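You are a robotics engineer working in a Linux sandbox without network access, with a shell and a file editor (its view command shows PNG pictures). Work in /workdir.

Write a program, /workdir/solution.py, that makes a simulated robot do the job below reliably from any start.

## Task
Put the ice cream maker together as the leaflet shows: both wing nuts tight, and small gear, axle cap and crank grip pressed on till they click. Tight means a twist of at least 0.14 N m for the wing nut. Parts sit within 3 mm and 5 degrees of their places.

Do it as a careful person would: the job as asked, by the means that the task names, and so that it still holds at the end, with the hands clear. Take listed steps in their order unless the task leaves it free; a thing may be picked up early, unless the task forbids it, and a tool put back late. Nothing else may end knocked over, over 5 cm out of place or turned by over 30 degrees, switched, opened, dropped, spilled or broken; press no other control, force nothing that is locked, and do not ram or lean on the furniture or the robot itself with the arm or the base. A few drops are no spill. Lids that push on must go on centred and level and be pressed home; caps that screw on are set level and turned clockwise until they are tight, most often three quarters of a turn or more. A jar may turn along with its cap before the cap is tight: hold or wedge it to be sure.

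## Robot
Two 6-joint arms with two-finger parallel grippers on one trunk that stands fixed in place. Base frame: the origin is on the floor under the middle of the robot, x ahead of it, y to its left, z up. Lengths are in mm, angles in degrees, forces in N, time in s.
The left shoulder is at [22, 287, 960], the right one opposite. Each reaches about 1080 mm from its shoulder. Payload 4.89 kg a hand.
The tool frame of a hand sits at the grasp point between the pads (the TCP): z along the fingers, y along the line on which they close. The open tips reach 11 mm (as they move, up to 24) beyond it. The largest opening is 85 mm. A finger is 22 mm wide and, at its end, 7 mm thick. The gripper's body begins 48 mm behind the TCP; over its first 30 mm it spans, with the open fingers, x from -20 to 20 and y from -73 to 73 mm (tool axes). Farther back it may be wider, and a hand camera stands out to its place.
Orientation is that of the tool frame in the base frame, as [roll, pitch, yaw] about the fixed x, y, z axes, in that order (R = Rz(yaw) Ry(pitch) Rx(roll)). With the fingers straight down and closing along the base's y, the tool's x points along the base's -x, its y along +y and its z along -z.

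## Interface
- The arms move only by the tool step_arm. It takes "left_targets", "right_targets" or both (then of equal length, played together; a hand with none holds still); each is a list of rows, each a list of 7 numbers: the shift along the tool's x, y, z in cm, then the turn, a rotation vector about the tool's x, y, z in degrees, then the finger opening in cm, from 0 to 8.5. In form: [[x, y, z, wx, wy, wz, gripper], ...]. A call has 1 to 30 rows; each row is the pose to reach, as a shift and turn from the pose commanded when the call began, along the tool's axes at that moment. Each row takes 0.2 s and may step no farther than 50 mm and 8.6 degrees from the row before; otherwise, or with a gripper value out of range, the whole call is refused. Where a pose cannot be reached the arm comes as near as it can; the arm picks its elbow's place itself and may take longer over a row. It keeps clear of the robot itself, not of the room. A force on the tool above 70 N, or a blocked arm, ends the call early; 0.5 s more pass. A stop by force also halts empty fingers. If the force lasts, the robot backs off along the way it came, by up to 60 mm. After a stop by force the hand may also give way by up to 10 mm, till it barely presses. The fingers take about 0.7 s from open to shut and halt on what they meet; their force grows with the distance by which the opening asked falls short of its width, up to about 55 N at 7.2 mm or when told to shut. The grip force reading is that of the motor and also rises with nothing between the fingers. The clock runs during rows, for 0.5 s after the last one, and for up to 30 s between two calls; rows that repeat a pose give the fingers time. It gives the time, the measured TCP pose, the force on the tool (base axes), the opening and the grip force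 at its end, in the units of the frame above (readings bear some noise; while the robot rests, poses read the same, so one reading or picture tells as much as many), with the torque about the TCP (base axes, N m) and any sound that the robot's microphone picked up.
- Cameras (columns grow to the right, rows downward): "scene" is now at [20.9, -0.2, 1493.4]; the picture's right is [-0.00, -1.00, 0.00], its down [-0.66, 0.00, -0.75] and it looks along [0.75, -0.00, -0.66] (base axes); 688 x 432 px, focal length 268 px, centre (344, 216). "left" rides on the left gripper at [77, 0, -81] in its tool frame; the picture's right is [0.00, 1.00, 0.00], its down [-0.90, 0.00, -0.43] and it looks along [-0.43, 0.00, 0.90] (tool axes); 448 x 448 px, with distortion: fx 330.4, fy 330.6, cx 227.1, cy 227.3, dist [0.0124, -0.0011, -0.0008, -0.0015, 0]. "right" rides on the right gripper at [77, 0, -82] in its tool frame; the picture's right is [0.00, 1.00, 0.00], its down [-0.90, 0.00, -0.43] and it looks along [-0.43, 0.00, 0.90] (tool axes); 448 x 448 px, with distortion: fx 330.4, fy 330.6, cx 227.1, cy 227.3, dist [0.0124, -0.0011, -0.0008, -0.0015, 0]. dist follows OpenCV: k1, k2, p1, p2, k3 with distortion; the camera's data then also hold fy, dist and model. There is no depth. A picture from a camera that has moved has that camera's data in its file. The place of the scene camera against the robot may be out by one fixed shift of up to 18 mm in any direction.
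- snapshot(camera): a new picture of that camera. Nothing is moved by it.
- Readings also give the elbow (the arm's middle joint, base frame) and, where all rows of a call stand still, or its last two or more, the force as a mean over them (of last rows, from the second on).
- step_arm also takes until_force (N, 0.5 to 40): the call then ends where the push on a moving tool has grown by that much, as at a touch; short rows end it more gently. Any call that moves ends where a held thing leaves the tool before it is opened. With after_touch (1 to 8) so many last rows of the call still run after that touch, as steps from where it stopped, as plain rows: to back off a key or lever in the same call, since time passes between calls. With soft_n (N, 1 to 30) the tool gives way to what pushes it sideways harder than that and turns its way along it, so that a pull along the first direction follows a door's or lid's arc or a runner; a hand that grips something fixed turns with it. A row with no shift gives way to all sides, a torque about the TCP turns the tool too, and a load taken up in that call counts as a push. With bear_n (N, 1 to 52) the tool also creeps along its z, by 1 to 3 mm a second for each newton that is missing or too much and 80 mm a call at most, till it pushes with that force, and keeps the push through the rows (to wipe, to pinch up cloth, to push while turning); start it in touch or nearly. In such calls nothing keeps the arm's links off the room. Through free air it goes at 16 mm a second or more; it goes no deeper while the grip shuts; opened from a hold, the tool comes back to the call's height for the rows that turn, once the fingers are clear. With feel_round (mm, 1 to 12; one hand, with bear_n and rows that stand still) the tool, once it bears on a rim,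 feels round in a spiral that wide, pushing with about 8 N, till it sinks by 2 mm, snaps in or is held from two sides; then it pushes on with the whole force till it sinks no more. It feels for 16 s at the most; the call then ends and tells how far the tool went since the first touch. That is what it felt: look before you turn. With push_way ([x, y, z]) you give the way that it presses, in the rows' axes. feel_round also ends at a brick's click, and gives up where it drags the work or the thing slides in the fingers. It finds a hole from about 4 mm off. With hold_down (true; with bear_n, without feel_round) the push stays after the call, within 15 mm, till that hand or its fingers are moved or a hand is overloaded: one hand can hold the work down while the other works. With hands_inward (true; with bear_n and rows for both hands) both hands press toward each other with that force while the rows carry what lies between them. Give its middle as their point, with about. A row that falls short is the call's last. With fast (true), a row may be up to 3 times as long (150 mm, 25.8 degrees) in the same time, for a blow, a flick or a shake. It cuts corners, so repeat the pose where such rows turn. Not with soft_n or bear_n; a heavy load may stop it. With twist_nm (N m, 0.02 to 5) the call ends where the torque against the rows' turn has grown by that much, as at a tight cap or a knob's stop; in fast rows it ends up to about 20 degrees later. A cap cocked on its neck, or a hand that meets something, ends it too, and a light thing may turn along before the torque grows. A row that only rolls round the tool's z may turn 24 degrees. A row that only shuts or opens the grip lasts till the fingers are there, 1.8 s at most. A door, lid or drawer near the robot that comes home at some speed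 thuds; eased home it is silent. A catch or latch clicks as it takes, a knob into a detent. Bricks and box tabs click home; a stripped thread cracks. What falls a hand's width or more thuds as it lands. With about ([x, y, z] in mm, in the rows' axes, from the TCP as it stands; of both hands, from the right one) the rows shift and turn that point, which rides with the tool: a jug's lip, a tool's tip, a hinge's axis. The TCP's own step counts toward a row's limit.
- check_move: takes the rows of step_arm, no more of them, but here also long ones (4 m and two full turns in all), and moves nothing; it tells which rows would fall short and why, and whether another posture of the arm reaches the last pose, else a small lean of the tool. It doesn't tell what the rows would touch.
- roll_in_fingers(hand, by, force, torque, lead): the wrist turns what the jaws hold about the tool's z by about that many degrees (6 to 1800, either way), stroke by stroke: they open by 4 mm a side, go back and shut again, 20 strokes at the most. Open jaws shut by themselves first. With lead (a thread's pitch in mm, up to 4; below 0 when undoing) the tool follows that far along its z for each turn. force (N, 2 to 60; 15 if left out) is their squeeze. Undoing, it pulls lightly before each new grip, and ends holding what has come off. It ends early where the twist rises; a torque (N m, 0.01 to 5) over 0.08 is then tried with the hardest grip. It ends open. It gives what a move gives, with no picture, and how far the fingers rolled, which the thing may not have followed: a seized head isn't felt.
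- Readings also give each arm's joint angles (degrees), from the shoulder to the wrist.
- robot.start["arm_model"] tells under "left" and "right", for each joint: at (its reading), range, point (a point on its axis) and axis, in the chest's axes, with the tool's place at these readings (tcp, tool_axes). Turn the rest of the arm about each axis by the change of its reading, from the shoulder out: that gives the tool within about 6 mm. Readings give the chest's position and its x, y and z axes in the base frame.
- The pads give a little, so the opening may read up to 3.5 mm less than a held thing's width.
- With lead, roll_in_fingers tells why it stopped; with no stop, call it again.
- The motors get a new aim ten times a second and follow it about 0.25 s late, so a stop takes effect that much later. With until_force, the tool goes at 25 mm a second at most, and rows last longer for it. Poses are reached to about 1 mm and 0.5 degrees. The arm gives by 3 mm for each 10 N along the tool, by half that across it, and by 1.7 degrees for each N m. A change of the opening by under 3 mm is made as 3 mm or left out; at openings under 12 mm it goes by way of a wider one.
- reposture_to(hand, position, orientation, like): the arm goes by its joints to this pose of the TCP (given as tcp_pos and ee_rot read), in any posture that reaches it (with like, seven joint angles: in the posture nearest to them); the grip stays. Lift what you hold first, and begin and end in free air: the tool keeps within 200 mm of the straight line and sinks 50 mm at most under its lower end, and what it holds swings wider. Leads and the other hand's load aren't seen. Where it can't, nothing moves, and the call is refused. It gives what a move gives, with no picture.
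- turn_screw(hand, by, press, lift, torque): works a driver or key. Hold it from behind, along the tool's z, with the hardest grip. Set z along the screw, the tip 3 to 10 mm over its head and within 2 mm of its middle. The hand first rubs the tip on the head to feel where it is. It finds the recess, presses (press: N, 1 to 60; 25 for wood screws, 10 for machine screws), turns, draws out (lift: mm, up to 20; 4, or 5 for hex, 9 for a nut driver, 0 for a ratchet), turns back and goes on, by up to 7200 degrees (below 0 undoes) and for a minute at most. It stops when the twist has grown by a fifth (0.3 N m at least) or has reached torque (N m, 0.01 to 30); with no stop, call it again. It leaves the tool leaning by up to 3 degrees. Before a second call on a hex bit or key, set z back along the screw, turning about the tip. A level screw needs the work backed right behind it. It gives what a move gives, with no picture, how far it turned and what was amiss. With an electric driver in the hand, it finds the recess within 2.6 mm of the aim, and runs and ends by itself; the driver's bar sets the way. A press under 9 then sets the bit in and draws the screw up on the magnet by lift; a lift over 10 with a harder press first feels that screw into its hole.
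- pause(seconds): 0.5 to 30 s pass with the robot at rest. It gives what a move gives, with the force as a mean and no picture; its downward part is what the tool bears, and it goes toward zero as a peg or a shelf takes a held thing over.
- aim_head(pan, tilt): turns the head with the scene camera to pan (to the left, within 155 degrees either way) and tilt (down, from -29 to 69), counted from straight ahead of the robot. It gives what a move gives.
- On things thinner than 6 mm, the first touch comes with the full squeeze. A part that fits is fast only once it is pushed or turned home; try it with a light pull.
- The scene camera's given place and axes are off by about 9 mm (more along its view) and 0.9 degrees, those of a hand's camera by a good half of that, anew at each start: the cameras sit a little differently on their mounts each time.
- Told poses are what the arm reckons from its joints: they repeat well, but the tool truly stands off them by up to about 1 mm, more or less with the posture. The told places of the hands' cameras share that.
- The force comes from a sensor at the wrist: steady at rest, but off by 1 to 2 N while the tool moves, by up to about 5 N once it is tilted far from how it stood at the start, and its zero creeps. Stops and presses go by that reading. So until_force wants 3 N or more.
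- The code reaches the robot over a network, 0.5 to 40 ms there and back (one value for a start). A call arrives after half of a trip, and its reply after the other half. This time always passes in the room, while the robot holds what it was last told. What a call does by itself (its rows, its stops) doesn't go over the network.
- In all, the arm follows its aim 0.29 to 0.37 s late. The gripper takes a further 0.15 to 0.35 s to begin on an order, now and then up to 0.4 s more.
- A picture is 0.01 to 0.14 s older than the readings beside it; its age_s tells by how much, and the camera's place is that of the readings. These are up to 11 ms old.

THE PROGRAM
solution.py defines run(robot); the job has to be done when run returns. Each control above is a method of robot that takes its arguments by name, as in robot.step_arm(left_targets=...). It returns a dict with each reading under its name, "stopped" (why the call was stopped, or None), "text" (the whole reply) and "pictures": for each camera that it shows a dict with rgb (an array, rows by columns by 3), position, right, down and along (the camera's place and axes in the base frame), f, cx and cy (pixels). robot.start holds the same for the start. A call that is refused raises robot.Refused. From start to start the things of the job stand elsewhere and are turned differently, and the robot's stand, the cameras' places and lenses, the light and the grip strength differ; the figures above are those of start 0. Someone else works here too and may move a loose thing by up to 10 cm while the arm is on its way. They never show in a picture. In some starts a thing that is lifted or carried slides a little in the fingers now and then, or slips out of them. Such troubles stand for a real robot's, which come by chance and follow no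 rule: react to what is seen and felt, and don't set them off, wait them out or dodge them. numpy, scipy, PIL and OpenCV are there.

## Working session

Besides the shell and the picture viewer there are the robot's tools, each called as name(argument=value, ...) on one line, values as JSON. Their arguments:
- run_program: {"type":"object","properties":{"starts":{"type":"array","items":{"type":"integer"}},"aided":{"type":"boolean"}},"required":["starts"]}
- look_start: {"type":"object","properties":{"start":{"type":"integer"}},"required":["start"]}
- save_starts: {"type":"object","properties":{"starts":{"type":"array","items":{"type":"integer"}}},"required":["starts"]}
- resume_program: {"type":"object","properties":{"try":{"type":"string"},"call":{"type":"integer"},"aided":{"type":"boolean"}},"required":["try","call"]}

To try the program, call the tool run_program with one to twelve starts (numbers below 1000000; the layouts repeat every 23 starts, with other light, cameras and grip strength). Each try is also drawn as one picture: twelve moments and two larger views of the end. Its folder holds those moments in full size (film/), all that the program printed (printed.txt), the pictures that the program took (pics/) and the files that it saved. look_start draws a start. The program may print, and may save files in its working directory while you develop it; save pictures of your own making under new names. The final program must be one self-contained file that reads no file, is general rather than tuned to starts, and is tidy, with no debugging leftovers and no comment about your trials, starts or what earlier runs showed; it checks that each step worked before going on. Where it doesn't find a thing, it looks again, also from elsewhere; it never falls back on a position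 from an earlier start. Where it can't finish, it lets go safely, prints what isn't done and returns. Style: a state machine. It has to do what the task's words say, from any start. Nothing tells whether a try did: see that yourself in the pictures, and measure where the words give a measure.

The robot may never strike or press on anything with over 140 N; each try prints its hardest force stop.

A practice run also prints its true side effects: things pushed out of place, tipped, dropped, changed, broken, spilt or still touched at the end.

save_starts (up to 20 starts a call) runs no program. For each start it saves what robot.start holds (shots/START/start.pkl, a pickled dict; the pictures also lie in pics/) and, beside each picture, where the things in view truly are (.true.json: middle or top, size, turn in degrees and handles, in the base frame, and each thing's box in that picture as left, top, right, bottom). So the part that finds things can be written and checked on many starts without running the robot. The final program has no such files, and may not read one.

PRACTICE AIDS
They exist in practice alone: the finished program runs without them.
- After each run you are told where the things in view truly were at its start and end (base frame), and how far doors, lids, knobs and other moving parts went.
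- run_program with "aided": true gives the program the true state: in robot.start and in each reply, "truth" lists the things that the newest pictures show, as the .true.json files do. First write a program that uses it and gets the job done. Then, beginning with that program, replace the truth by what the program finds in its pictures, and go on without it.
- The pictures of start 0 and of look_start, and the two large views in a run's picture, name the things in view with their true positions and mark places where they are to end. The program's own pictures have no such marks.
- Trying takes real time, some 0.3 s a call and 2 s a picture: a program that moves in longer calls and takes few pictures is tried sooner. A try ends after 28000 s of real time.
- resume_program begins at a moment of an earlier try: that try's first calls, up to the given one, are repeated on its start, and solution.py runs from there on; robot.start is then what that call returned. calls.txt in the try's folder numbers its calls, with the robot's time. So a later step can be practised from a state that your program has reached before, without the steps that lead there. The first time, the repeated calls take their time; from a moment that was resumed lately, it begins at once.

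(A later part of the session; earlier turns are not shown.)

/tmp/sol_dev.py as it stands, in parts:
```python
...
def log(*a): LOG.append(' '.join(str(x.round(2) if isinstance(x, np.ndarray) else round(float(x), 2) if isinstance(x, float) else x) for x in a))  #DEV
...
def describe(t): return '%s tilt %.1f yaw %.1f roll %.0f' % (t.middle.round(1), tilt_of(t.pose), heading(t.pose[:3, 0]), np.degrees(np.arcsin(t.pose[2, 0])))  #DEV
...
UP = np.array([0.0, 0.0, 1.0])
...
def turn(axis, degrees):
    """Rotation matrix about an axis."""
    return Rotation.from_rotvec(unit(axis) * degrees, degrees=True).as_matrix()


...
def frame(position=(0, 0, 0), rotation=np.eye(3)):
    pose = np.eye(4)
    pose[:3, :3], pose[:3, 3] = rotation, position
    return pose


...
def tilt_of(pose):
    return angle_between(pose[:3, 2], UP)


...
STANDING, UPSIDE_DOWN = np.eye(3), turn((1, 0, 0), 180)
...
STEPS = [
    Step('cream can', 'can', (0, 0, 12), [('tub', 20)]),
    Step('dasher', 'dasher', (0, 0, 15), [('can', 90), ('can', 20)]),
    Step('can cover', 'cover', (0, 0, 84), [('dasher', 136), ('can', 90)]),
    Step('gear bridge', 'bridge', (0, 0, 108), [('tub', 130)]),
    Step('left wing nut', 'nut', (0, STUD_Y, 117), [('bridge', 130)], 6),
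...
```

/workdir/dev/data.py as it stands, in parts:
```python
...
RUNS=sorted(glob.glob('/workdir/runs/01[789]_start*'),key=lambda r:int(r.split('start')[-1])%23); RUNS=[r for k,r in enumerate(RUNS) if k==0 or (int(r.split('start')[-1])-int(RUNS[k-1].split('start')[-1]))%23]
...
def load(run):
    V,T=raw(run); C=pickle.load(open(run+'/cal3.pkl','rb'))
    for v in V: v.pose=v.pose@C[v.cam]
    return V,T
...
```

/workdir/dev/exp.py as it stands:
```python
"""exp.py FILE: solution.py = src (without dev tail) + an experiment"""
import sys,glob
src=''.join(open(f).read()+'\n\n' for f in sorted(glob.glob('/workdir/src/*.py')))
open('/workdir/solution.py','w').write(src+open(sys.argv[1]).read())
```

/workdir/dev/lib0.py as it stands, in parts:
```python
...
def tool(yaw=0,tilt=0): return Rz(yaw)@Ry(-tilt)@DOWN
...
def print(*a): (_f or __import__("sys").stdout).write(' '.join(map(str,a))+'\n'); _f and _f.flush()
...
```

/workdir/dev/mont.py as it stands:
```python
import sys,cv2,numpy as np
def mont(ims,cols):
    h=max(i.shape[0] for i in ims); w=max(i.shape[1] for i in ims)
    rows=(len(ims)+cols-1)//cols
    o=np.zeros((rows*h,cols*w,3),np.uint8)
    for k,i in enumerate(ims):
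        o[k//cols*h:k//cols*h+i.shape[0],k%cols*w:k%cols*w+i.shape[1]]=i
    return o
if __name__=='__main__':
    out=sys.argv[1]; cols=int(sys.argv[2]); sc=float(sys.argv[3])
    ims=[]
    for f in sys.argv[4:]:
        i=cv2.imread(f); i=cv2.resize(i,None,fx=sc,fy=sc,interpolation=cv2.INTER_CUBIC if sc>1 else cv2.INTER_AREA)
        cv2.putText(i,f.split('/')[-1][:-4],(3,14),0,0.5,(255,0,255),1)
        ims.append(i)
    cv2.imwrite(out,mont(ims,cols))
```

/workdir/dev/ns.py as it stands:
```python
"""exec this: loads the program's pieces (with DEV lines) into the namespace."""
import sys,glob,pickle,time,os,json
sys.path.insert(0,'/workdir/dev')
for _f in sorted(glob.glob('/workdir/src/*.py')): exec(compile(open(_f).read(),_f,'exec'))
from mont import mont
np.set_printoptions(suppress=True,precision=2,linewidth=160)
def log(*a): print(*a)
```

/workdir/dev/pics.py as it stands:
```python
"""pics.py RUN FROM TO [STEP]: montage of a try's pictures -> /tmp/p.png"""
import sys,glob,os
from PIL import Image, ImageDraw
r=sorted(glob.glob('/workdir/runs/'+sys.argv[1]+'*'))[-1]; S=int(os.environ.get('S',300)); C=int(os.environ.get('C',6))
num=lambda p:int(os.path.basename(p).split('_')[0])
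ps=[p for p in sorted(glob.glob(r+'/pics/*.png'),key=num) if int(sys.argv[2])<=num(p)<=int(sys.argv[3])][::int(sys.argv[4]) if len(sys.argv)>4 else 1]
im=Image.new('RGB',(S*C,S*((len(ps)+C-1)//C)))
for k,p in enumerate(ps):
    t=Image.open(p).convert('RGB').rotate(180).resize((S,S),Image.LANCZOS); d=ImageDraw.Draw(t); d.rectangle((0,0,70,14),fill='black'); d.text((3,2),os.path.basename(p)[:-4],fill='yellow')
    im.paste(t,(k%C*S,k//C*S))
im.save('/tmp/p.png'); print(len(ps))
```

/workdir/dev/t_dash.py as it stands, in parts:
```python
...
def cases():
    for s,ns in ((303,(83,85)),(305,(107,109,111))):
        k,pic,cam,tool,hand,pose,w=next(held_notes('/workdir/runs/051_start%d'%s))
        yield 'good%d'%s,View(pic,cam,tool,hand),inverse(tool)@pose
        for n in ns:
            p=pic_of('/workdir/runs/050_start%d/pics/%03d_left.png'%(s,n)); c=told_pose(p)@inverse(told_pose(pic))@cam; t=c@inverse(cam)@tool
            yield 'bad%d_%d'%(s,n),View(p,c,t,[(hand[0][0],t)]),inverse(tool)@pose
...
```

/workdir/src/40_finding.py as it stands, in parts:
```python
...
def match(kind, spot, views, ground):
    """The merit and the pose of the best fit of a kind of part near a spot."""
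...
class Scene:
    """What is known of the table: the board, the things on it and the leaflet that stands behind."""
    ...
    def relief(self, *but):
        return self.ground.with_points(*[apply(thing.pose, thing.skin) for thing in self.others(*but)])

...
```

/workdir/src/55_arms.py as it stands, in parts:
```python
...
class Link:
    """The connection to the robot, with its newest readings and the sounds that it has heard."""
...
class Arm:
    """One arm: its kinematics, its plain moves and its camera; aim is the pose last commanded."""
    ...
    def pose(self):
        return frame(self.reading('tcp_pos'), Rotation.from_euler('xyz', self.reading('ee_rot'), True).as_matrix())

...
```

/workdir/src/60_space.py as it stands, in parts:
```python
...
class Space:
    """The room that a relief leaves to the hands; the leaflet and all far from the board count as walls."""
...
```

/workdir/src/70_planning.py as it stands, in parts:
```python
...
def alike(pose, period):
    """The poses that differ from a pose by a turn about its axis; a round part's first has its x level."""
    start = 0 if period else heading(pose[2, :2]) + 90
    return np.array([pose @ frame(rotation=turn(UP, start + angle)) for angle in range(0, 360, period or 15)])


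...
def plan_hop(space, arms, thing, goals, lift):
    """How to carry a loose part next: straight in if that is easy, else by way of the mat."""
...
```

View /tmp/p.png

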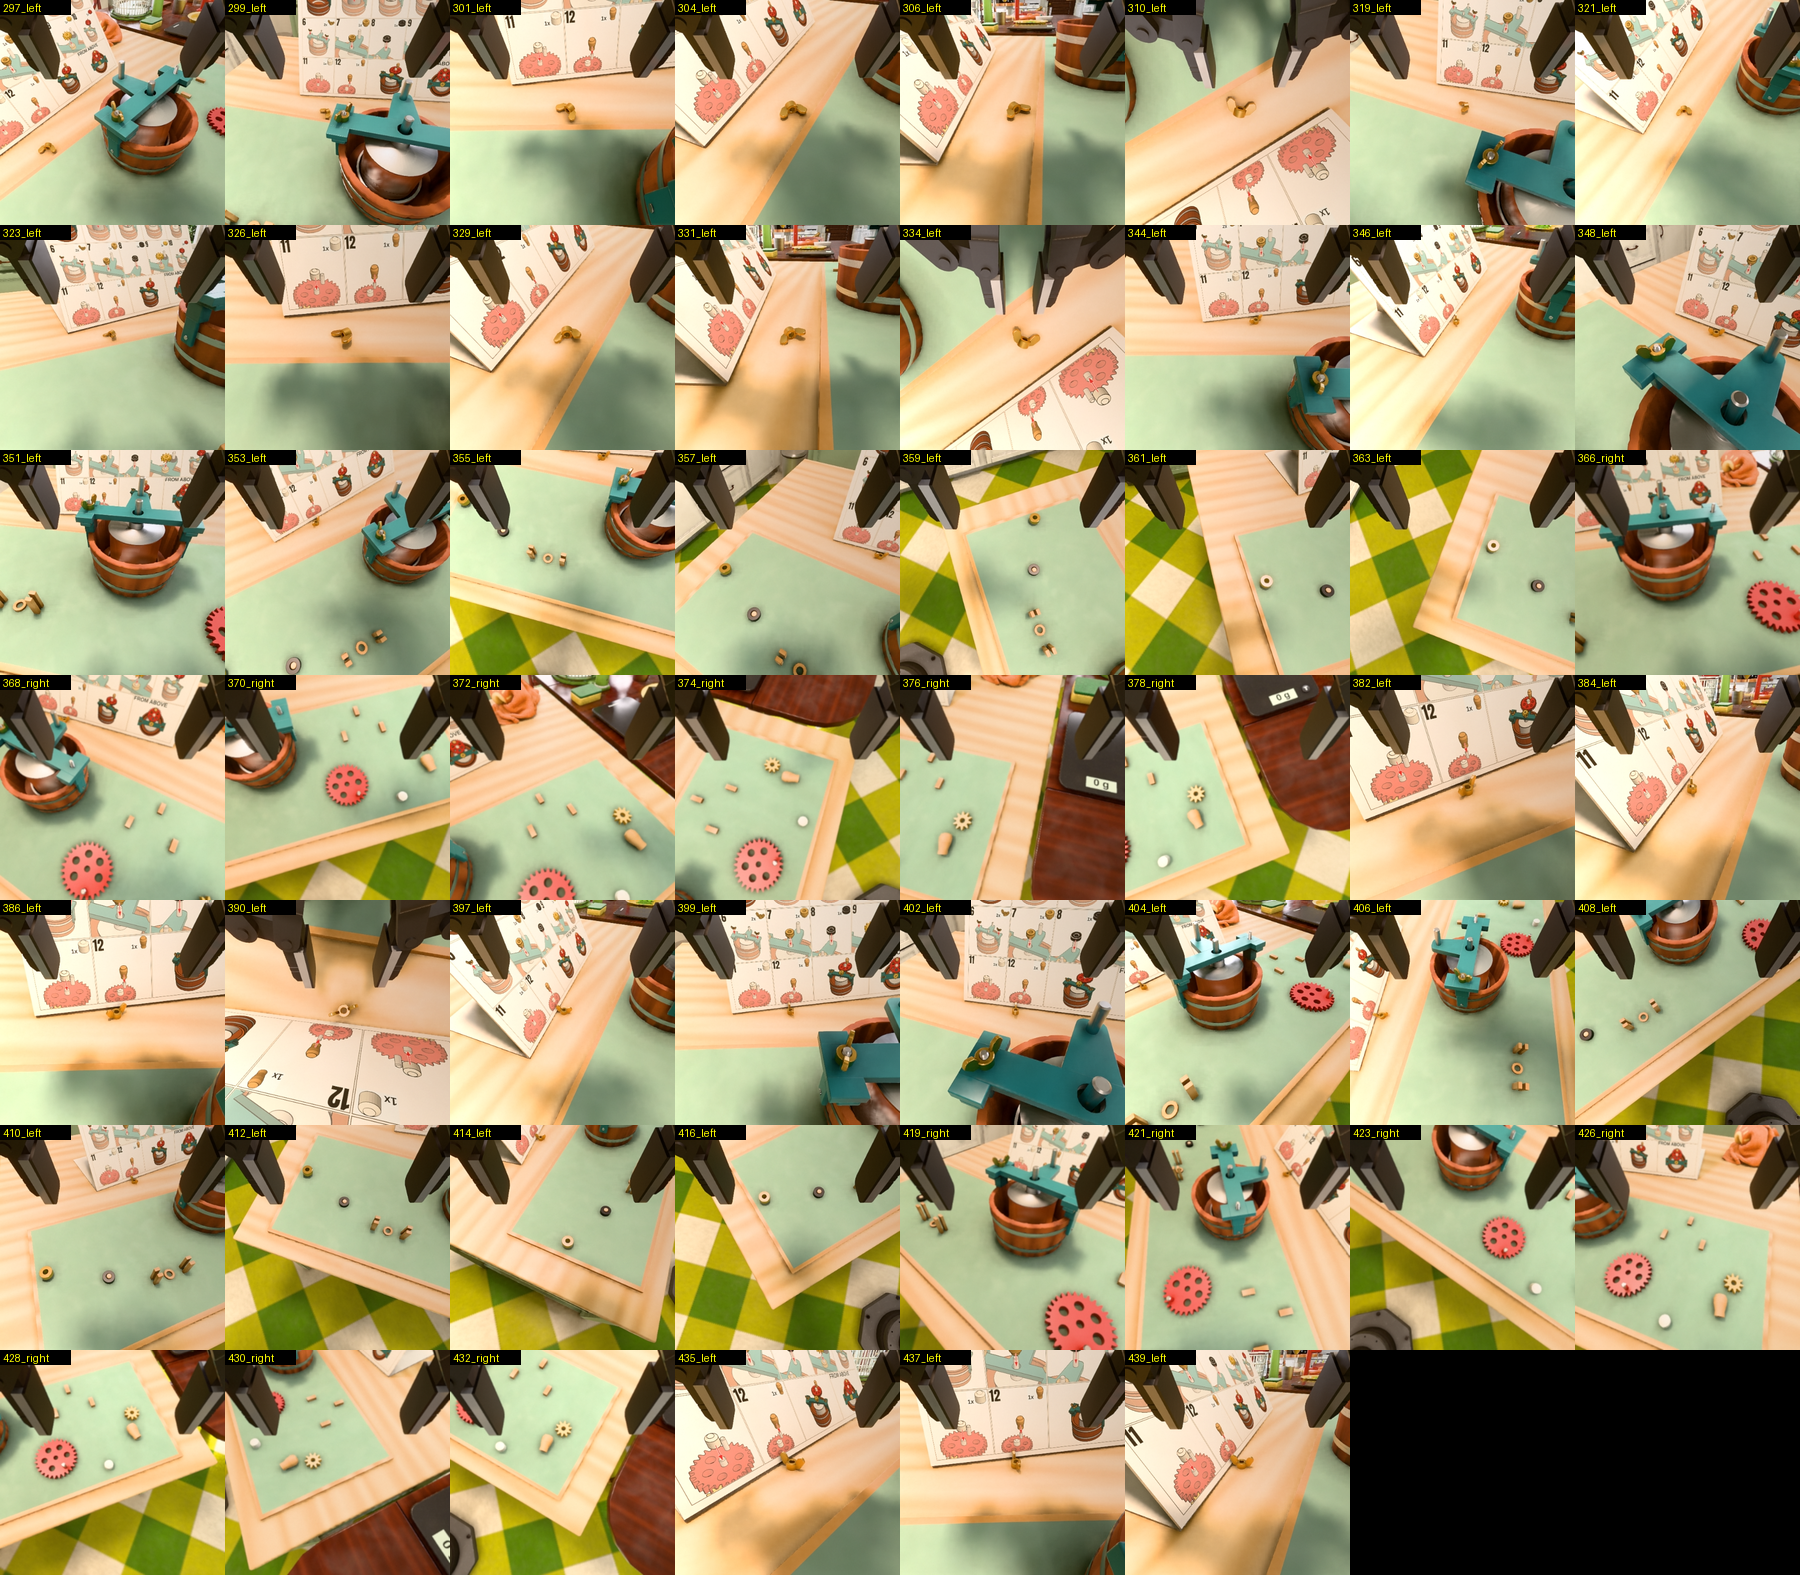

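```bash
cd /workdir; cat > dev/picks.py <<'E'
"""picks.py NAME GLOB...: outcome of each grasp of a part in logged runs"""
import sys,glob,re,os
from collections import defaultdict
name=sys.argv[1]; T=defaultdict(list)
for g in sys.argv[2:]:
  for run in sorted(glob.glob('/workdir/runs/'+g)):
    if not os.path.exists(run+'/log.txt'): continue
    L=open(run+'/log.txt').read().splitlines()
    for i,l in enumerate(L):
        if l.startswith('plan ') and name in L[i-1] and i+1<len(L) and L[i+1].startswith('== pick'):
            m=re.match(r'plan \[([^]]*)\] tilt (\S+) yaw (\S+) roll (\S+) (\S+) (\w+) w (\S+) lean (\S+) to (.*)',l)
            if not m: continue
            j=i+2
            while j<len(L) and not L[j].startswith('=='): j+=1
            tr=[x for x in L[i:j] if x.startswith('!!')]; ws=[float(x) for x in re.findall(r' w([\d.]+)',' '.join(x for x in L[i+1:j] if x.startswith('    .')))]
            k=j+1
            while k<len(L) and not L[k].startswith('=='): k+=1
            tr2=[x for x in L[j:k] if x.startswith('!!')]
            res='pick:'+tr[0][20:50] if tr else 'carry:'+tr2[0][20:50] if tr2 else 'ok'
            p=[float(x) for x in m.group(1).split()]
            T[(m.group(7),int(round(float(m.group(2))/15)*15))].append((res,run[-12:],i,p,m.group(4),m.group(8),ws[-2:],m.group(5)))
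for k in sorted(T):
    v=T[k]; bad=[x for x in v if x[0]!='ok']; print(k,len(v),'bad',len(bad))
    if os.environ.get('V'):
        for x in bad: print('     ',*x)
E
V=1 python3 dev/picks.py nut '02[7-9]_*' '03[128]_*' '049_*'
```

```text
('10.0', 90) 27 bad 9
      pick:the part is not in the hand') 027_start161 367 [961.7, 75.7, 757.2] -17 48.0 [21.1, 0.0] 11.0
      pick:the part is not in the hand') 028_start171 327 [949.7, 392.9, 758.5] -20 49.12 [20.9, 0.0] 11.47
      pick:the part is not in the hand')  031_start213 392 [967.5, 333.7, 766.5] 17 48.0 [20.8, 0.0] 10.77
      carry:the part has slipped out of th 032_start236 543 [966.2, 334.9, 764.9] 19 49.12 [9.7, 9.7] 10.55
      pick:the part is not in the hand')  032_start245 278 [922.3, 439.6, 765.9] -19 49.12 [20.8, 0.0] 10.56
      pick:the part is not in the hand')  032_start245 477 [907.1, 272.2, 765.8] -17 0.0 [20.8, 0.0] 11.53
      pick:the part is not in the hand')  038_start279 235 [740.8, 95.2, 765.8] -17 48.0 [20.5, 0.0] 13.16
      pick:the part is not in the hand')  049_start291 366 [761.0, 33.1, 766.3] -17 48.0 [20.8, 0.0] 11.5
      pick:the part is caught')  049_start291 639 [837.2, 217.8, 766.2] -17 12.0 [9.6, 0.0] 13.91
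('10.0', 120) 1 bad 0
('14', 0) 151 bad 7
      carry:the move was cut short: stoppe 027_start154 473 [704.5, 8.1, 768.3] -0 0.01 [14.0, 14.0] 1.45
      carry:the move was cut short: stoppe 028_start164 235 [764.0, 299.2, 768.0] -0 16.0 [14.1, 14.1] 2.41
      pick:the part has moved') 028_start164 375 [799.5, 267.6, 767.8] -0 32.0 [25.3, 25.3] 3.19
      carry:the move was cut short: stoppe 028_start173 377 [810.5, -219.1, 769.2] 0 8.0 [14.0, 14.0] 1.89
      pick:the part has moved')  029_start187 240 [755.5, 12.1, 768.1] -0 16.01 [85.2, 24.7] 2.43
      carry:this grasp does not suit the m 031_start200 479 [709.6, -107.0, 767.6] 0 0.02 [14.0, 14.0] 1.54
      carry:the part sits badly in the han 032_start232 238 [755.8, -36.4, 768.2] -0 16.0 [13.9, 13.9] 2.41
('14', 15) 3 bad 0
('14.0', 0) 1 bad 0
('2.7', 0) 7 bad 0
('2.7', 15) 2 bad 0
('26.0', 90) 1 bad 1
      pick:the part is not in the hand')  029_start177 351 [709.0, -105.8, 766.6] -17 12.0 [37.3, 4.9] 13.73
('32.0', 90) 5 bad 2
      pick:the part is not in the hand') 027_start161 206 [963.0, 85.4, 757.4] 1 37.69 [43.3, 10.1] 12.62
      pick:the part is not in the hand')  038_start285 411 [921.9, 158.2, 766.0] 17 36.0 [42.7, 0.0] 9.43
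('32.0', 120) 1 bad 0
('33', 0) 2 bad 1
      carry:the part has slipped out of th 032_start228 833 [773.0, 190.3, 769.3] 0 0.38 [33.1, 33.1] 10.4
('34.0', 120) 9 bad 2
      pick:the part is not in the hand')  032_start232 394 [663.5, 292.3, 756.2] 0 48.0 [45.1, 9.6] 12.49
      pick:the part is not in the hand')  038_start275 512 [620.8, 337.8, 756.3] 2 48.0 [44.8, 0.0] 13.02
('34.0', 135) 1 bad 0
('34.0', 150) 3 bad 0
('9.2', 90) 153 bad 16
      carry:the move was cut short: stoppe 027_start168 332 [955.8, 275.2, 757.3] -1 9.29 [9.3, 9.3] 11.79
      carry:the move was cut short: stoppe 028_start139 297 [696.1, 52.0, 765.7] 16 16.51 [9.2, 9.2] 8.32
      carry:the part has slipped out of th 029_start178 364 [955.1, 202.5, 757.9] 1 9.27 [9.1, 9.1] 11.78
      pick:the part is not in the hand')  031_start201 387 [954.7, 203.1, 757.4] -1 9.81 [20.4, 0.0] 11.73
      carry:the part has slipped out of th 031_start201 423 [989.2, 155.3, 756.9] 18 22.5 [9.1, 9.1] 12.52
      carry:there is no clear way')  031_start218 338 [809.8, 234.8, 765.5] -17 16.82 [9.4, 9.4] 13.22
      carry:the part has slipped out of th 032_start228 665 [760.8, 237.0, 766.7] -17 28.28 [9.2, 9.2] 14.1
      pick:the fingers met something')  032_start245 324 [920.4, 442.9, 765.8] 18 18.0 [20.0, 20.0] 8.79
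      pick:the fingers met something')  032_start245 342 [920.4, 442.8, 765.8] 18 16.27 [20.4, 20.4] 10.72
      pick:the fingers met something')  032_start245 361 [920.3, 442.8, 765.8] 17 17.23 [20.4, 20.4] 12.31
      pick:the fingers met something')  032_start245 379 [920.3, 442.8, 765.8] 17 14.57 [20.0, 20.0] 12.49
      pick:the fingers met something')  032_start245 397 [920.4, 443.0, 765.8] 17 27.95 [20.4, 20.4] 13.17
      pick:the fingers met something')  032_start245 416 [920.2, 442.8, 765.8] 18 28.68 [20.4, 20.4] 13.33
      pick:the fingers met something')  032_start245 434 [920.4, 442.9, 765.9] 17 17.33 [20.4, 20.4] 14.24
      carry:the part has slipped out of th 049_start289 294 [690.2, 309.1, 765.7] 18 16.61 [9.2, 9.2] 8.49
      carry:the part has slipped out of th 049_start291 304 [701.9, 425.6, 766.4] 17 17.08 [9.1, 9.1] 8.36
('9.2', 105) 1 bad 0
```

```bash
cd /workdir; sed -i 's/for x in bad: print/for x in (v if k[0] in os.environ["V"].split() else []): print/' dev/picks.py; V="10.0 32.0 34.0" python3 dev/picks.py nut '02[7-9]_*' '03[128]_*' '049_*' | cut -c1-140; cat > dev/t_nut0.py <<'E'
exec(open('/workdir/dev/ns.py').read()); exec(open('/workdir/dev/data.py').read())
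class R: start=pickle.load(open('/workdir/shots/0/start.pkl','rb'))
L=Link(R); arms=[Arm(L,h) for h in('left','right')]
for i in map(int,sys.argv[1:]):
    board,poses=pickle.load(open(RUNS[i]+'/scene.pkl','rb')); scene=Scene(board)
    for t,p in zip(scene.things,poses): t.pose=p
    if scene.tub.pose[0,0]<0: scene.tub.pose=scene.tub.pose@frame(rotation=turn(UP,180))
    for st in STEPS[:4]:
        th=[t for t in scene.things if t.kind.name==st.name][0]; th.pose=scene.tub.pose@frame(st.seat); th.step=st
    for th,st in zip([t for t in scene.things if t.kind.name=='nut'],STEPS[4:6]):
        goals=alike(scene.tub.pose@frame(st.seat)@frame(UP*6),0); sp=Space(scene.relief(th),scene.board,scene.leaflet)
        hop=plan_hop(sp,arms,th,goals,30); tool=hop.start@hop.grasp
        print(i,describe(th),'price %.1f'%hop.price,hop.arm.name,'w',hop.width,'lean %.0f'%tilt_of(tool@frame(rotation=UPSIDE_DOWN)),'jaws in nut',hop.grasp[:3,1].round(2),'z',hop.grasp[:3,2].round(2),flush=True)
E
(python3 dev/t_nut0.py 0 1 2 3 4 5 6 7 8 9 10 11 > /tmp/a & python3 dev/t_nut0.py 12 13 14 15 16 17 18 19 20 21 22 > /tmp/b; wait); cat /tmp/a /tmp/b | grep -v "w 9.2\|w 14 "
```

```text
('10.0', 90) 27 bad 9
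      ok 027_start155 438 [709.5, -38.0, 765.7] -17 49.12 [9.2, 9.2] 10.14
      pick:the part is not in the hand') 027_start161 367 [961.7, 75.7, 757.2] -17 48.0 [21.1, 0.0] 11.0
      ok 027_start164 239 [740.4, 95.3, 765.8] -17 48.0 [10.1, 10.1] 11.12
      ok 027_start167 205 [967.0, 335.2, 765.9] 16 48.0 [10.0, 10.0] 10.07
      ok 028_start164 210 [736.8, 96.8, 765.7] 17 0.0 [9.7, 9.7] 12.09
      pick:the part is not in the hand') 028_start171 327 [949.7, 392.9, 758.5] -20 49.12 [20.9, 0.0] 11.47
      ok 028_start171 362 [955.2, 400.2, 757.9] -17 12.0 [9.1, 9.1] 14.94
      ok 028_start172 381 [759.6, -12.3, 765.4] -18 12.0 [8.8, 8.8] 15.0
      ok 028_start176 231 [838.1, 219.2, 765.0] -17 12.0 [9.2, 9.2] 14.66
      ok 029_start187 213 [740.4, 94.6, 765.9] -17 48.0 [10.1, 10.1] 10.98
      ok 031_start200 426 [709.3, -105.4, 765.5] -17 12.0 [9.2, 9.2] 13.59
      ok 031_start210 205 [740.7, 95.4, 765.7] -17 49.12 [9.6, 9.6] 11.16
      pick:the part is not in the hand')  031_start213 392 [967.5, 333.7, 766.5] 17 48.0 [20.8, 0.0] 10.77
      ok 031_start213 429 [970.1, 334.8, 766.3] 17 49.12 [9.2, 9.2] 10.76
      ok 032_start224 369 [708.1, -36.0, 766.0] -17 49.12 [9.2, 9.2] 10.2
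      ok 032_start233 205 [740.2, 95.1, 765.6] -17 49.12 [9.5, 9.5] 11.11
      carry:the part has slipped out of th 032_start236 543 [966.2, 334.9, 764.9] 19 49.12 [9.7, 9.7] 10.55
      ok 032_start236 650 [757.9, 116.2, 764.9] 20 12.0 [8.6, 8.6] 15.25
      ok 032_start245 227 [838.2, 218.8, 765.9] -17 12.0 [9.2, 9.2] 14.7
      pick:the part is not in the hand')  032_start245 278 [922.3, 439.6, 765.9] -19 49.12 [20.8, 0.0] 10.56
      pick:the part is not in the hand')  032_start245 477 [907.1, 272.2, 765.8] -17 0.0 [20.8, 0.0] 11.53
      pick:the part is not in the hand')  038_start279 235 [740.8, 95.2, 765.8] -17 48.0 [20.5, 0.0] 13.16
      ok 038_start279 275 [748.2, 99.8, 765.7] -17 12.0 [9.6, 9.6] 12.29
      ok 049_start286 415 [950.2, 393.9, 759.0] -20 0.0 [9.1, 9.1] 13.35
      pick:the part is not in the hand')  049_start291 366 [761.0, 33.1, 766.3] -17 48.0 [20.8, 0.0] 11.5
      pick:the part is caught')  049_start291 639 [837.2, 217.8, 766.2] -17 12.0 [9.6, 0.0] 13.91
      ok 049_start293 543 [708.6, -33.9, 766.5] -18 48.0 [10.0, 10.0] 11.73
('10.0', 120) 1 bad 0
      ok 049_start291 678 [829.0, 211.8, 765.3] -0 26.67 [9.6, 9.6] 17.11
('14', 0) 151 bad 7
('14', 15) 3 bad 0
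('14.0', 0) 1 bad 0
('2.7', 0) 7 bad 0
('2.7', 15) 2 bad 0
('26.0', 90) 1 bad 1
('32.0', 90) 5 bad 2
      pick:the part is not in the hand') 027_start161 206 [963.0, 85.4, 757.4] 1 37.69 [43.3, 10.1] 12.62
      ok 028_start170 380 [921.4, 157.2, 765.5] 17 48.0 [13.3, 13.3] 9.94
      ok 029_start184 205 [963.0, 86.1, 756.7] -0 36.0 [32.5, 32.5] 11.55
      ok 038_start282 205 [965.7, 333.7, 765.3] 17 48.0 [16.0, 16.0] 10.85
      pick:the part is not in the hand')  038_start285 411 [921.9, 158.2, 766.0] 17 36.0 [42.7, 0.0] 9.43
('32.0', 120) 1 bad 0
      ok 049_start291 402 [743.4, 82.6, 765.4] -1 48.0 [32.8, 32.8] 14.25
('33', 0) 2 bad 1
('34.0', 120) 9 bad 2
      ok 027_start163 340 [663.6, 291.5, 755.8] -1 48.0 [33.2, 33.2] 14.13
      ok 027_start168 370 [886.4, 218.7, 765.0] 1 36.0 [33.1, 33.1] 12.49
      ok 028_start163 340 [663.5, 291.7, 756.0] -0 48.0 [33.2, 33.2] 13.87
      ok 029_start183 334 [620.6, 337.6, 755.4] 1 48.0 [33.1, 33.1] 12.2
      ok 029_start186 381 [663.9, 291.5, 755.7] 1 0.0 [33.2, 33.2] 15.79
      pick:the part is not in the hand')  032_start232 394 [663.5, 292.3, 756.2] 0 48.0 [45.1, 9.6] 12.49
      ok 032_start236 624 [907.7, 190.3, 763.8] -1 24.0 [33.1, 33.1] 17.82
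      pick:the part is not in the hand')  038_start275 512 [620.8, 337.8, 756.3] 2 48.0 [44.8, 0.0] 13.02
      ok 049_start291 341 [720.4, 401.0, 765.3] 2 24.0 [33.3, 33.3] 15.43
('34.0', 135) 1 bad 0
      ok 038_start284 340 [681.4, 417.4, 757.6] -0 0.0 [33.2, 33.2] 16.81
('34.0', 150) 3 bad 0
      ok 028_start169 326 [680.5, 416.9, 758.5] -1 48.0 [33.1, 33.1] 16.07
      ok 031_start215 348 [681.2, 417.5, 758.1] 1 0.0 [33.2, 33.2] 16.84
      ok 032_start238 344 [681.0, 417.6, 758.3] -3 36.0 [33.2, 33.2] 16.71
('9.2', 90) 153 bad 16
('9.2', 105) 1 bad 0
0 [963.7  86.2 757. ] tilt 90.9 yaw -133.5 roll -1 price 9.8 left w 32.0 lean 48 jaws in nut [ 0.97  0.01 -0.23] z [-0.17 -0.68 -0.71]
2 [664.1 291.9 755.8] tilt 121.5 yaw -145.9 roll 1 price 13.3 left w 34.0 lean 48 jaws in nut [ 0.99 -0.08 -0.07] z [-0.09 -0.96 -0.28]
3 [679.9 162.7 759.4] tilt 3.1 yaw 118.0 roll 3 price 2.9 right w 2.7 lean 5 jaws in nut [0. 1. 0.] z [-0.14  0.   -0.99]
6 [679.9 407.1 758.8] tilt 112.8 yaw -94.9 roll -2 price 13.2 left w 33 lean 41 jaws in nut [-1.  0.  0.] z [-0.   -0.95 -0.31]
8 [681.1 417.1 758.7] tilt 141.5 yaw -79.5 roll -4 price 16.7 left w 32.0 lean 38 jaws in nut [-0.95  0.02  0.31] z [ 0.05 -0.97  0.24]
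10 [950.  393.4 757. ] tilt 86.5 yaw -17.1 roll -20 price 14.7 left w 10.0 lean 0 jaws in nut [-0.79 -0.25 -0.56] z [ 0.34 -0.94 -0.06]
14 [628.3 327.6 759.5] tilt 10.5 yaw 144.5 roll -10 price 2.8 left w 2.7 lean 4 jaws in nut [0. 1. 0.] z [-0.14  0.   -0.99]
22 [621.5 337.5 755.7] tilt 120.6 yaw -72.8 roll -1 price 12.8 left w 34.0 lean 48 jaws in nut [-0.99 -0.08 -0.1 ] z [ 0.11 -0.95 -0.29]
```

```bash
cd /workdir; ls runs/053_start315/pics | grep png | sed -n 20,150p | sed 's/_left.png/l/;s/_right.png/r/' | tr '\n' ' '; S=300 C=6 python3 dev/pics.py 053_start315 68 125
```

```text
045l 053l 056l 062l 065l 067l 070l 072l 081l 083l 095l 097l 102r 104r 107r 111l 113l 115l 118l 120l 122l 124l 128r 130r 132r 134r 136r 139r 141r 144r 146r 148r 152l 154l 156l 158l 160l 163l 165l 168r 170r 172r 174r 177r 179r 181r 184r 186r 188r 192l 194l 196l 198l 200l 202l 204l 208r 210r 212r 214r 216r 218r 220r 223r 225r 228r 232l 234l 236l 238l 240l 242l 244l 247r 250r 252r 254r 256r 258r 260r 263r 265r 267r 270l 272l 274l 277l 279l 281l 283l 286r 288r 290r 292r 294r 296r 298r 301r 303r 305r 308l 310l 312l 315l 317l 319l 321l 324r 326r 328r 330r 332r 334r 336r 339r 341r 344r 346r 348r 350r 353r 361r 363r 369r 371r 374r 377r 385r 387r 394r 396r 16
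```

View /tmp/p.png

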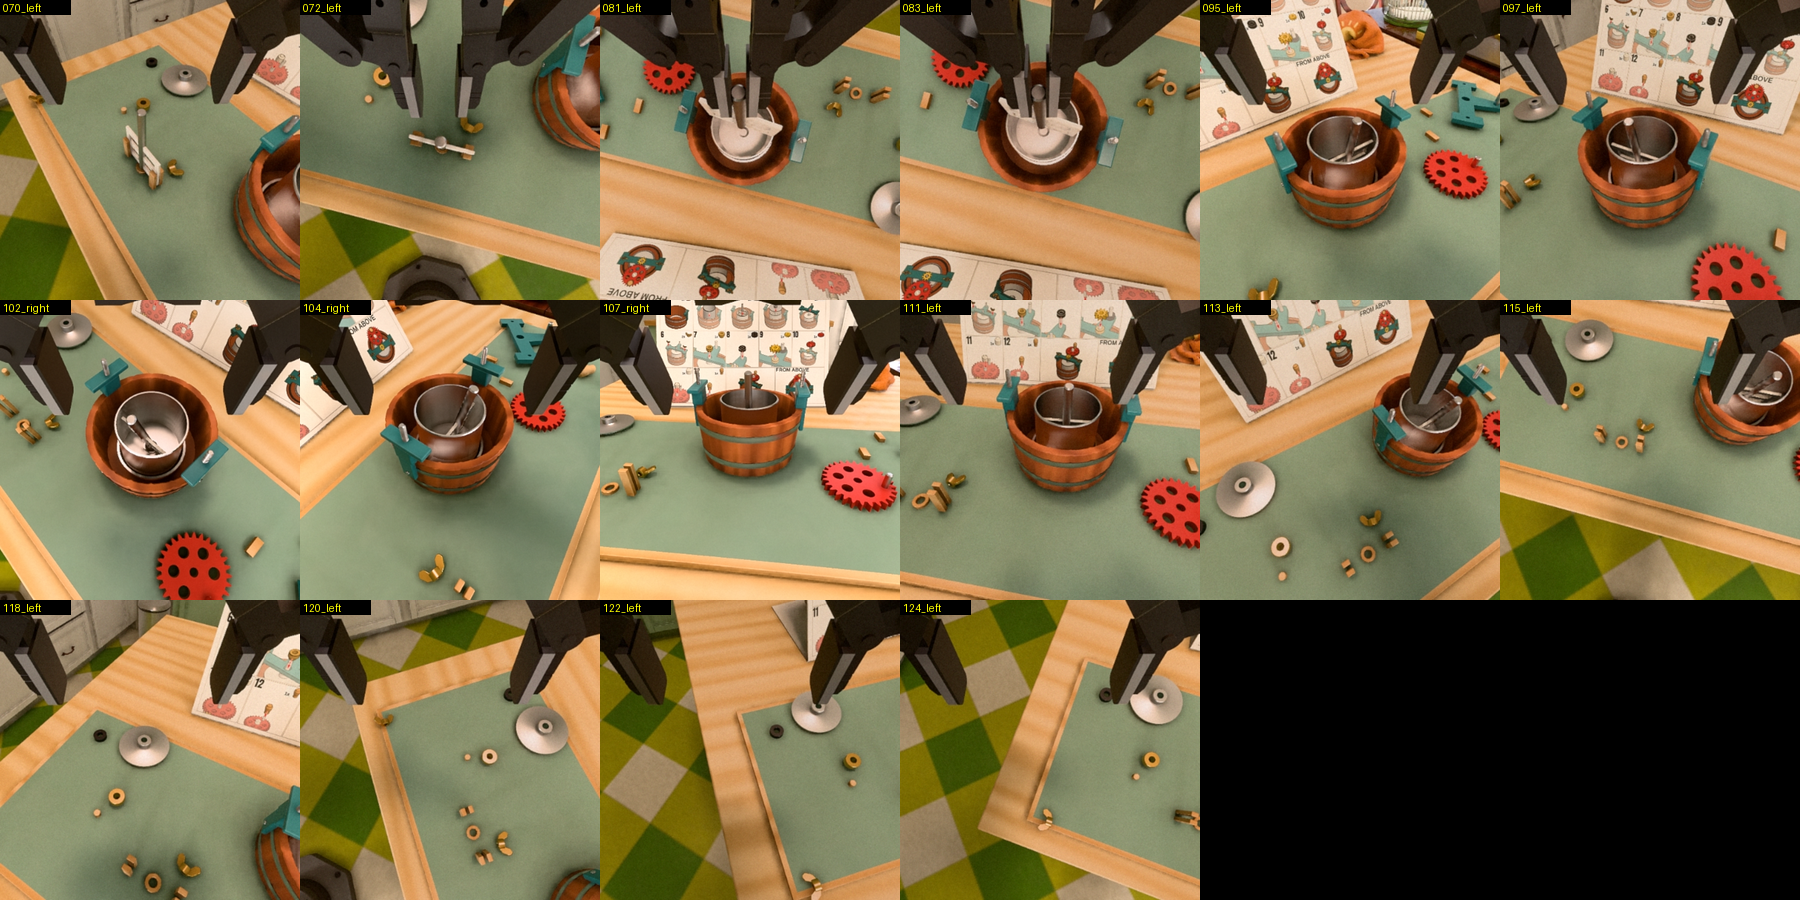

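```bash
cd /workdir; cat dev/x1.py; grep -n snapshot runs/053_start315/calls.txt | sed -n 22,32p | tr '\n' ';'; echo; sed -n 56,82p runs/053_start315/calls.txt | tr '\n' ';'
```

```text
def run(robot):
    s = robot.start; out = [s['text']]
    h = 'left' if s['left_tcp_pos'][0] > s['right_tcp_pos'][0] else 'right'
    def tell(tag):
        r = robot.snapshot(camera=h)
        for t in r.get('truth') or []:
            if t['name'].endswith(('dasher', 'can', 'tub')): out.append('%s %s %s yaw %s tilt %s z %s' % (tag, t['name'], t['centre'], t['yaw'], t['tilt'], t['foot_top_z']))
    tell('now')
    open('log.txt', 'w').write('\n'.join(out))
54:54 115.7 s snapshot;56:56 119.1 s snapshot;58:58 123.5 s snapshot;65:65 139.7 s snapshot;67:67 142.8 s snapshot;76:76 163.8 s snapshot;78:78 166.8 s snapshot;82:82 178.4 s snapshot;84:84 182.4 s snapshot;86:86 185.4 s snapshot;89:89 207.5 s snapshot;
56 119.1 s snapshot;57 123.5 s step_arm;58 123.5 s snapshot;59 127.1 s step_arm;60 128.8 s step_arm;61 130.3 s step_arm;62 132.5 s step_arm;63 136.8 s step_arm;64 139.7 s step_arm;65 139.7 s snapshot;66 142.8 s step_arm;67 142.8 s snapshot;68 144.2 s step_arm;69 150.7 s step_arm;70 153.2 s step_arm;71 154.5 s step_arm;72 156.0 s step_arm;73 157.9 s step_arm;74 162.4 s step_arm;75 163.8 s step_arm;76 163.8 s snapshot;77 166.8 s step_arm;78 166.8 s snapshot;79 169.9 s step_arm;80 174.6 s step_arm;81 178.4 s step_arm;82 178.4 s snapshot;
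```

```bash
cd /workdir; python3 dev/exp.py dev/x1.py
```

```text
(no output)
```

resume_program(try="053_start315", call=69, aided=true)

```text
start 315: the program ran to its end; ended at 151 s after 1 calls; force stops 0; side effects: ic dasher is still touched; picture: runs/054_start315/film.png
truly, at the start (base frame, mm): cream can middle [926.0, 116.0, 798.0], turned 75.0 degrees; dasher middle [725.0, 120.0, 820.0], turned -90.0 degrees; can cover middle [898.0, 232.0, 770.0], turned 96.0 degrees; gear bridge middle [863.0, -388.0, 783.0], turned 129.0 degrees; flanged bush middle [792.0, 217.0, 767.0], turned -180.0 degrees; wheel spacer middle [878.0, 313.0, 763.0], turned 66.0 degrees; crank wheel middle [764.0, -200.0, 774.0], turned 163.0 degrees; wing nut middle [760.0, 89.0, 766.0], turned 76.0 degrees; wing nut middle [648.0, 341.0, 766.0], turned -179.0 degrees; small gear middle [784.0, -418.0, 764.0], turned -26.0 degrees; axle cap middle [680.0, -335.0, 767.0], turned -90.0 degrees; crank grip middle [727.0, -340.0, 770.0], turned -124.0 degrees; ice cream maker work board middle [790.0, -50.0, 774.0], turned -90.0 degrees; ice cream maker tub middle [840.0, -50.0, 824.0], turned -90.0 degrees
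truly, at the end (base frame, mm): cream can middle [839.0, -51.0, 810.0], turned 76.0 degrees; dasher middle [843.0, -49.0, 857.0], turned 86.0 degrees; can cover middle [898.0, 232.0, 770.0], turned 96.0 degrees; gear bridge middle [863.0, -388.0, 783.0], turned 129.0 degrees; crank wheel middle [764.0, -200.0, 774.0], turned 163.0 degrees; wing nut middle [761.0, 91.0, 766.0], turned 76.0 degrees; small gear middle [784.0, -418.0, 764.0], turned -26.0 degrees; axle cap middle [680.0, -335.0, 767.0], turned -90.0 degrees; crank grip middle [731.0, -343.0, 770.0], turned -46.0 degrees; ice cream maker tub middle [840.0, -50.0, 824.0], turned -90.0 degrees; ice cream maker work board middle [790.0, -50.0, 774.0], turned -90.0 degrees; ice cream maker leaflet middle [1138.0, -7.0, 883.0], turned -85.0 degrees; herb stand work board middle [875.0, -50.0, 513.0], turned -90.0 degrees
truly, parts that move: kitchen scale tare button slides from 0 (shut) to 2 (open) mm: -0 at the start, -0 to -0 on the way, -0 at the end
```

resume_program(try="053_start315", call=70, aided=true)

```text
start 315: the program ran to its end; ended at 153 s after 1 calls; force stops 0; side effects: ic dasher is still touched; picture: runs/055_start315/film.png
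truly, at the start (base frame, mm): cream can middle [926.0, 116.0, 798.0], turned 75.0 degrees; dasher middle [725.0, 120.0, 820.0], turned -90.0 degrees; can cover middle [898.0, 232.0, 770.0], turned 96.0 degrees; gear bridge middle [863.0, -388.0, 783.0], turned 129.0 degrees; flanged bush middle [792.0, 217.0, 767.0], turned -180.0 degrees; wheel spacer middle [878.0, 313.0, 763.0], turned 66.0 degrees; crank wheel middle [764.0, -200.0, 774.0], turned 163.0 degrees; wing nut middle [760.0, 89.0, 766.0], turned 76.0 degrees; wing nut middle [648.0, 341.0, 766.0], turned -179.0 degrees; small gear middle [784.0, -418.0, 764.0], turned -26.0 degrees; axle cap middle [680.0, -335.0, 767.0], turned -90.0 degrees; crank grip middle [727.0, -340.0, 770.0], turned -124.0 degrees; ice cream maker work board middle [790.0, -50.0, 774.0], turned -90.0 degrees; ice cream maker tub middle [840.0, -50.0, 824.0], turned -90.0 degrees
truly, at the end (base frame, mm): cream can middle [839.0, -51.0, 810.0], turned 76.0 degrees; dasher middle [845.0, -49.0, 842.0], turned 86.0 degrees; can cover middle [898.0, 232.0, 770.0], turned 96.0 degrees; gear bridge middle [863.0, -388.0, 783.0], turned 129.0 degrees; crank wheel middle [764.0, -200.0, 774.0], turned 163.0 degrees; wing nut middle [761.0, 91.0, 766.0], turned 76.0 degrees; small gear middle [784.0, -418.0, 764.0], turned -26.0 degrees; axle cap middle [680.0, -335.0, 767.0], turned -90.0 degrees; crank grip middle [731.0, -343.0, 770.0], turned -46.0 degrees; ice cream maker tub middle [840.0, -50.0, 824.0], turned -90.0 degrees; ice cream maker work board middle [790.0, -50.0, 774.0], turned -90.0 degrees; ice cream maker leaflet middle [1138.0, -7.0, 883.0], turned -85.0 degrees; herb stand work board middle [875.0, -50.0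, 513.0], turned -90.0 degrees
```

resume_program(try="053_start315", call=71, aided=true)

```text
start 315: the program ran to its end; ended at 155 s after 1 calls; force stops 0; side effects: ic dasher is still touched; picture: runs/056_start315/film.png
truly, at the start (base frame, mm): cream can middle [926.0, 116.0, 798.0], turned 75.0 degrees; dasher middle [725.0, 120.0, 820.0], turned -90.0 degrees; can cover middle [898.0, 232.0, 770.0], turned 96.0 degrees; gear bridge middle [863.0, -388.0, 783.0], turned 129.0 degrees; flanged bush middle [792.0, 217.0, 767.0], turned -180.0 degrees; wheel spacer middle [878.0, 313.0, 763.0], turned 66.0 degrees; crank wheel middle [764.0, -200.0, 774.0], turned 163.0 degrees; wing nut middle [760.0, 89.0, 766.0], turned 76.0 degrees; wing nut middle [648.0, 341.0, 766.0], turned -179.0 degrees; small gear middle [784.0, -418.0, 764.0], turned -26.0 degrees; axle cap middle [680.0, -335.0, 767.0], turned -90.0 degrees; crank grip middle [727.0, -340.0, 770.0], turned -124.0 degrees; ice cream maker work board middle [790.0, -50.0, 774.0], turned -90.0 degrees; ice cream maker tub middle [840.0, -50.0, 824.0], turned -90.0 degrees
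truly, at the end (base frame, mm): cream can middle [839.0, -51.0, 810.0], turned 76.0 degrees; dasher middle [845.0, -49.0, 839.0], turned 86.0 degrees; can cover middle [898.0, 232.0, 770.0], turned 96.0 degrees; gear bridge middle [863.0, -388.0, 783.0], turned 129.0 degrees; crank wheel middle [764.0, -200.0, 774.0], turned 163.0 degrees; wing nut middle [761.0, 91.0, 766.0], turned 76.0 degrees; small gear middle [784.0, -418.0, 764.0], turned -26.0 degrees; axle cap middle [680.0, -335.0, 767.0], turned -90.0 degrees; crank grip middle [731.0, -343.0, 770.0], turned -46.0 degrees; ice cream maker tub middle [840.0, -50.0, 824.0], turned -90.0 degrees; ice cream maker work board middle [790.0, -50.0, 774.0], turned -90.0 degrees; ice cream maker leaflet middle [1138.0, -7.0, 883.0], turned -85.0 degrees; herb stand work board middle [875.0, -50.0, 513.0], turned -90.0 degrees
```

```bash
cd /workdir; for r in runs/05[456]_*; do echo "## $r"; grep -v "^right\|joint\|elbow\|chest\|head" $r/log.txt | cut -c1-200; echo; done
```

```text
## runs/054_start315
time: 150.7
left_tcp_pos: [837.9, -50.4, 922.7]
left_ee_rot: [-179.5, -22.6, 15.2]
left_wrist_force: [0.8, 0.0, -0.7]
left_ft_torque: [-0.02, 0.14, 0.01]
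left_width: 10.1
left_gripper_force: 43.1
now cream can [839.0, -51.0, 810.0] yaw 76.0 tilt 0 z [771.0, 849.0]
now dasher [843.0, -49.0, 857.0] yaw 86.0 tilt 0 z [796.0, 918.0]
now ice cream maker tub [840.0, -50.0, 824.0] yaw -90.0 tilt 0 z [759.0, 889.0]

## runs/055_start315
time: 153.2
left_tcp_pos: [839.9, -50.4, 907.1]
left_ee_rot: [-179.5, -22.6, 15.2]
left_wrist_force: [1.0, -0.2, -0.9]
left_ft_torque: [0.02, 0.15, 0.01]
left_width: 10.1
left_gripper_force: 43.1
now cream can [839.0, -51.0, 810.0] yaw 76.0 tilt 0 z [771.0, 849.0]
now dasher [845.0, -49.0, 842.0] yaw 86.0 tilt 0 z [781.0, 902.0]
now ice cream maker tub [840.0, -50.0, 824.0] yaw -90.0 tilt 0 z [759.0, 889.0]

## runs/056_start315
time: 154.5
left_tcp_pos: [839.9, -50.4, 904.0]
left_ee_rot: [-179.5, -22.6, 15.2]
left_wrist_force: [0.9, 0.1, 0.1]
left_ft_torque: [-0.03, 0.13, 0.01]
left_width: 10.1
left_gripper_force: 43.1
now cream can [839.0, -51.0, 810.0] yaw 76.0 tilt 0 z [771.0, 849.0]
now dasher [845.0, -49.0, 839.0] yaw 86.0 tilt 0 z [778.0, 899.0]
now ice cream maker tub [840.0, -50.0, 824.0] yaw -90.0 tilt 0 z [759.0, 889.0]
```

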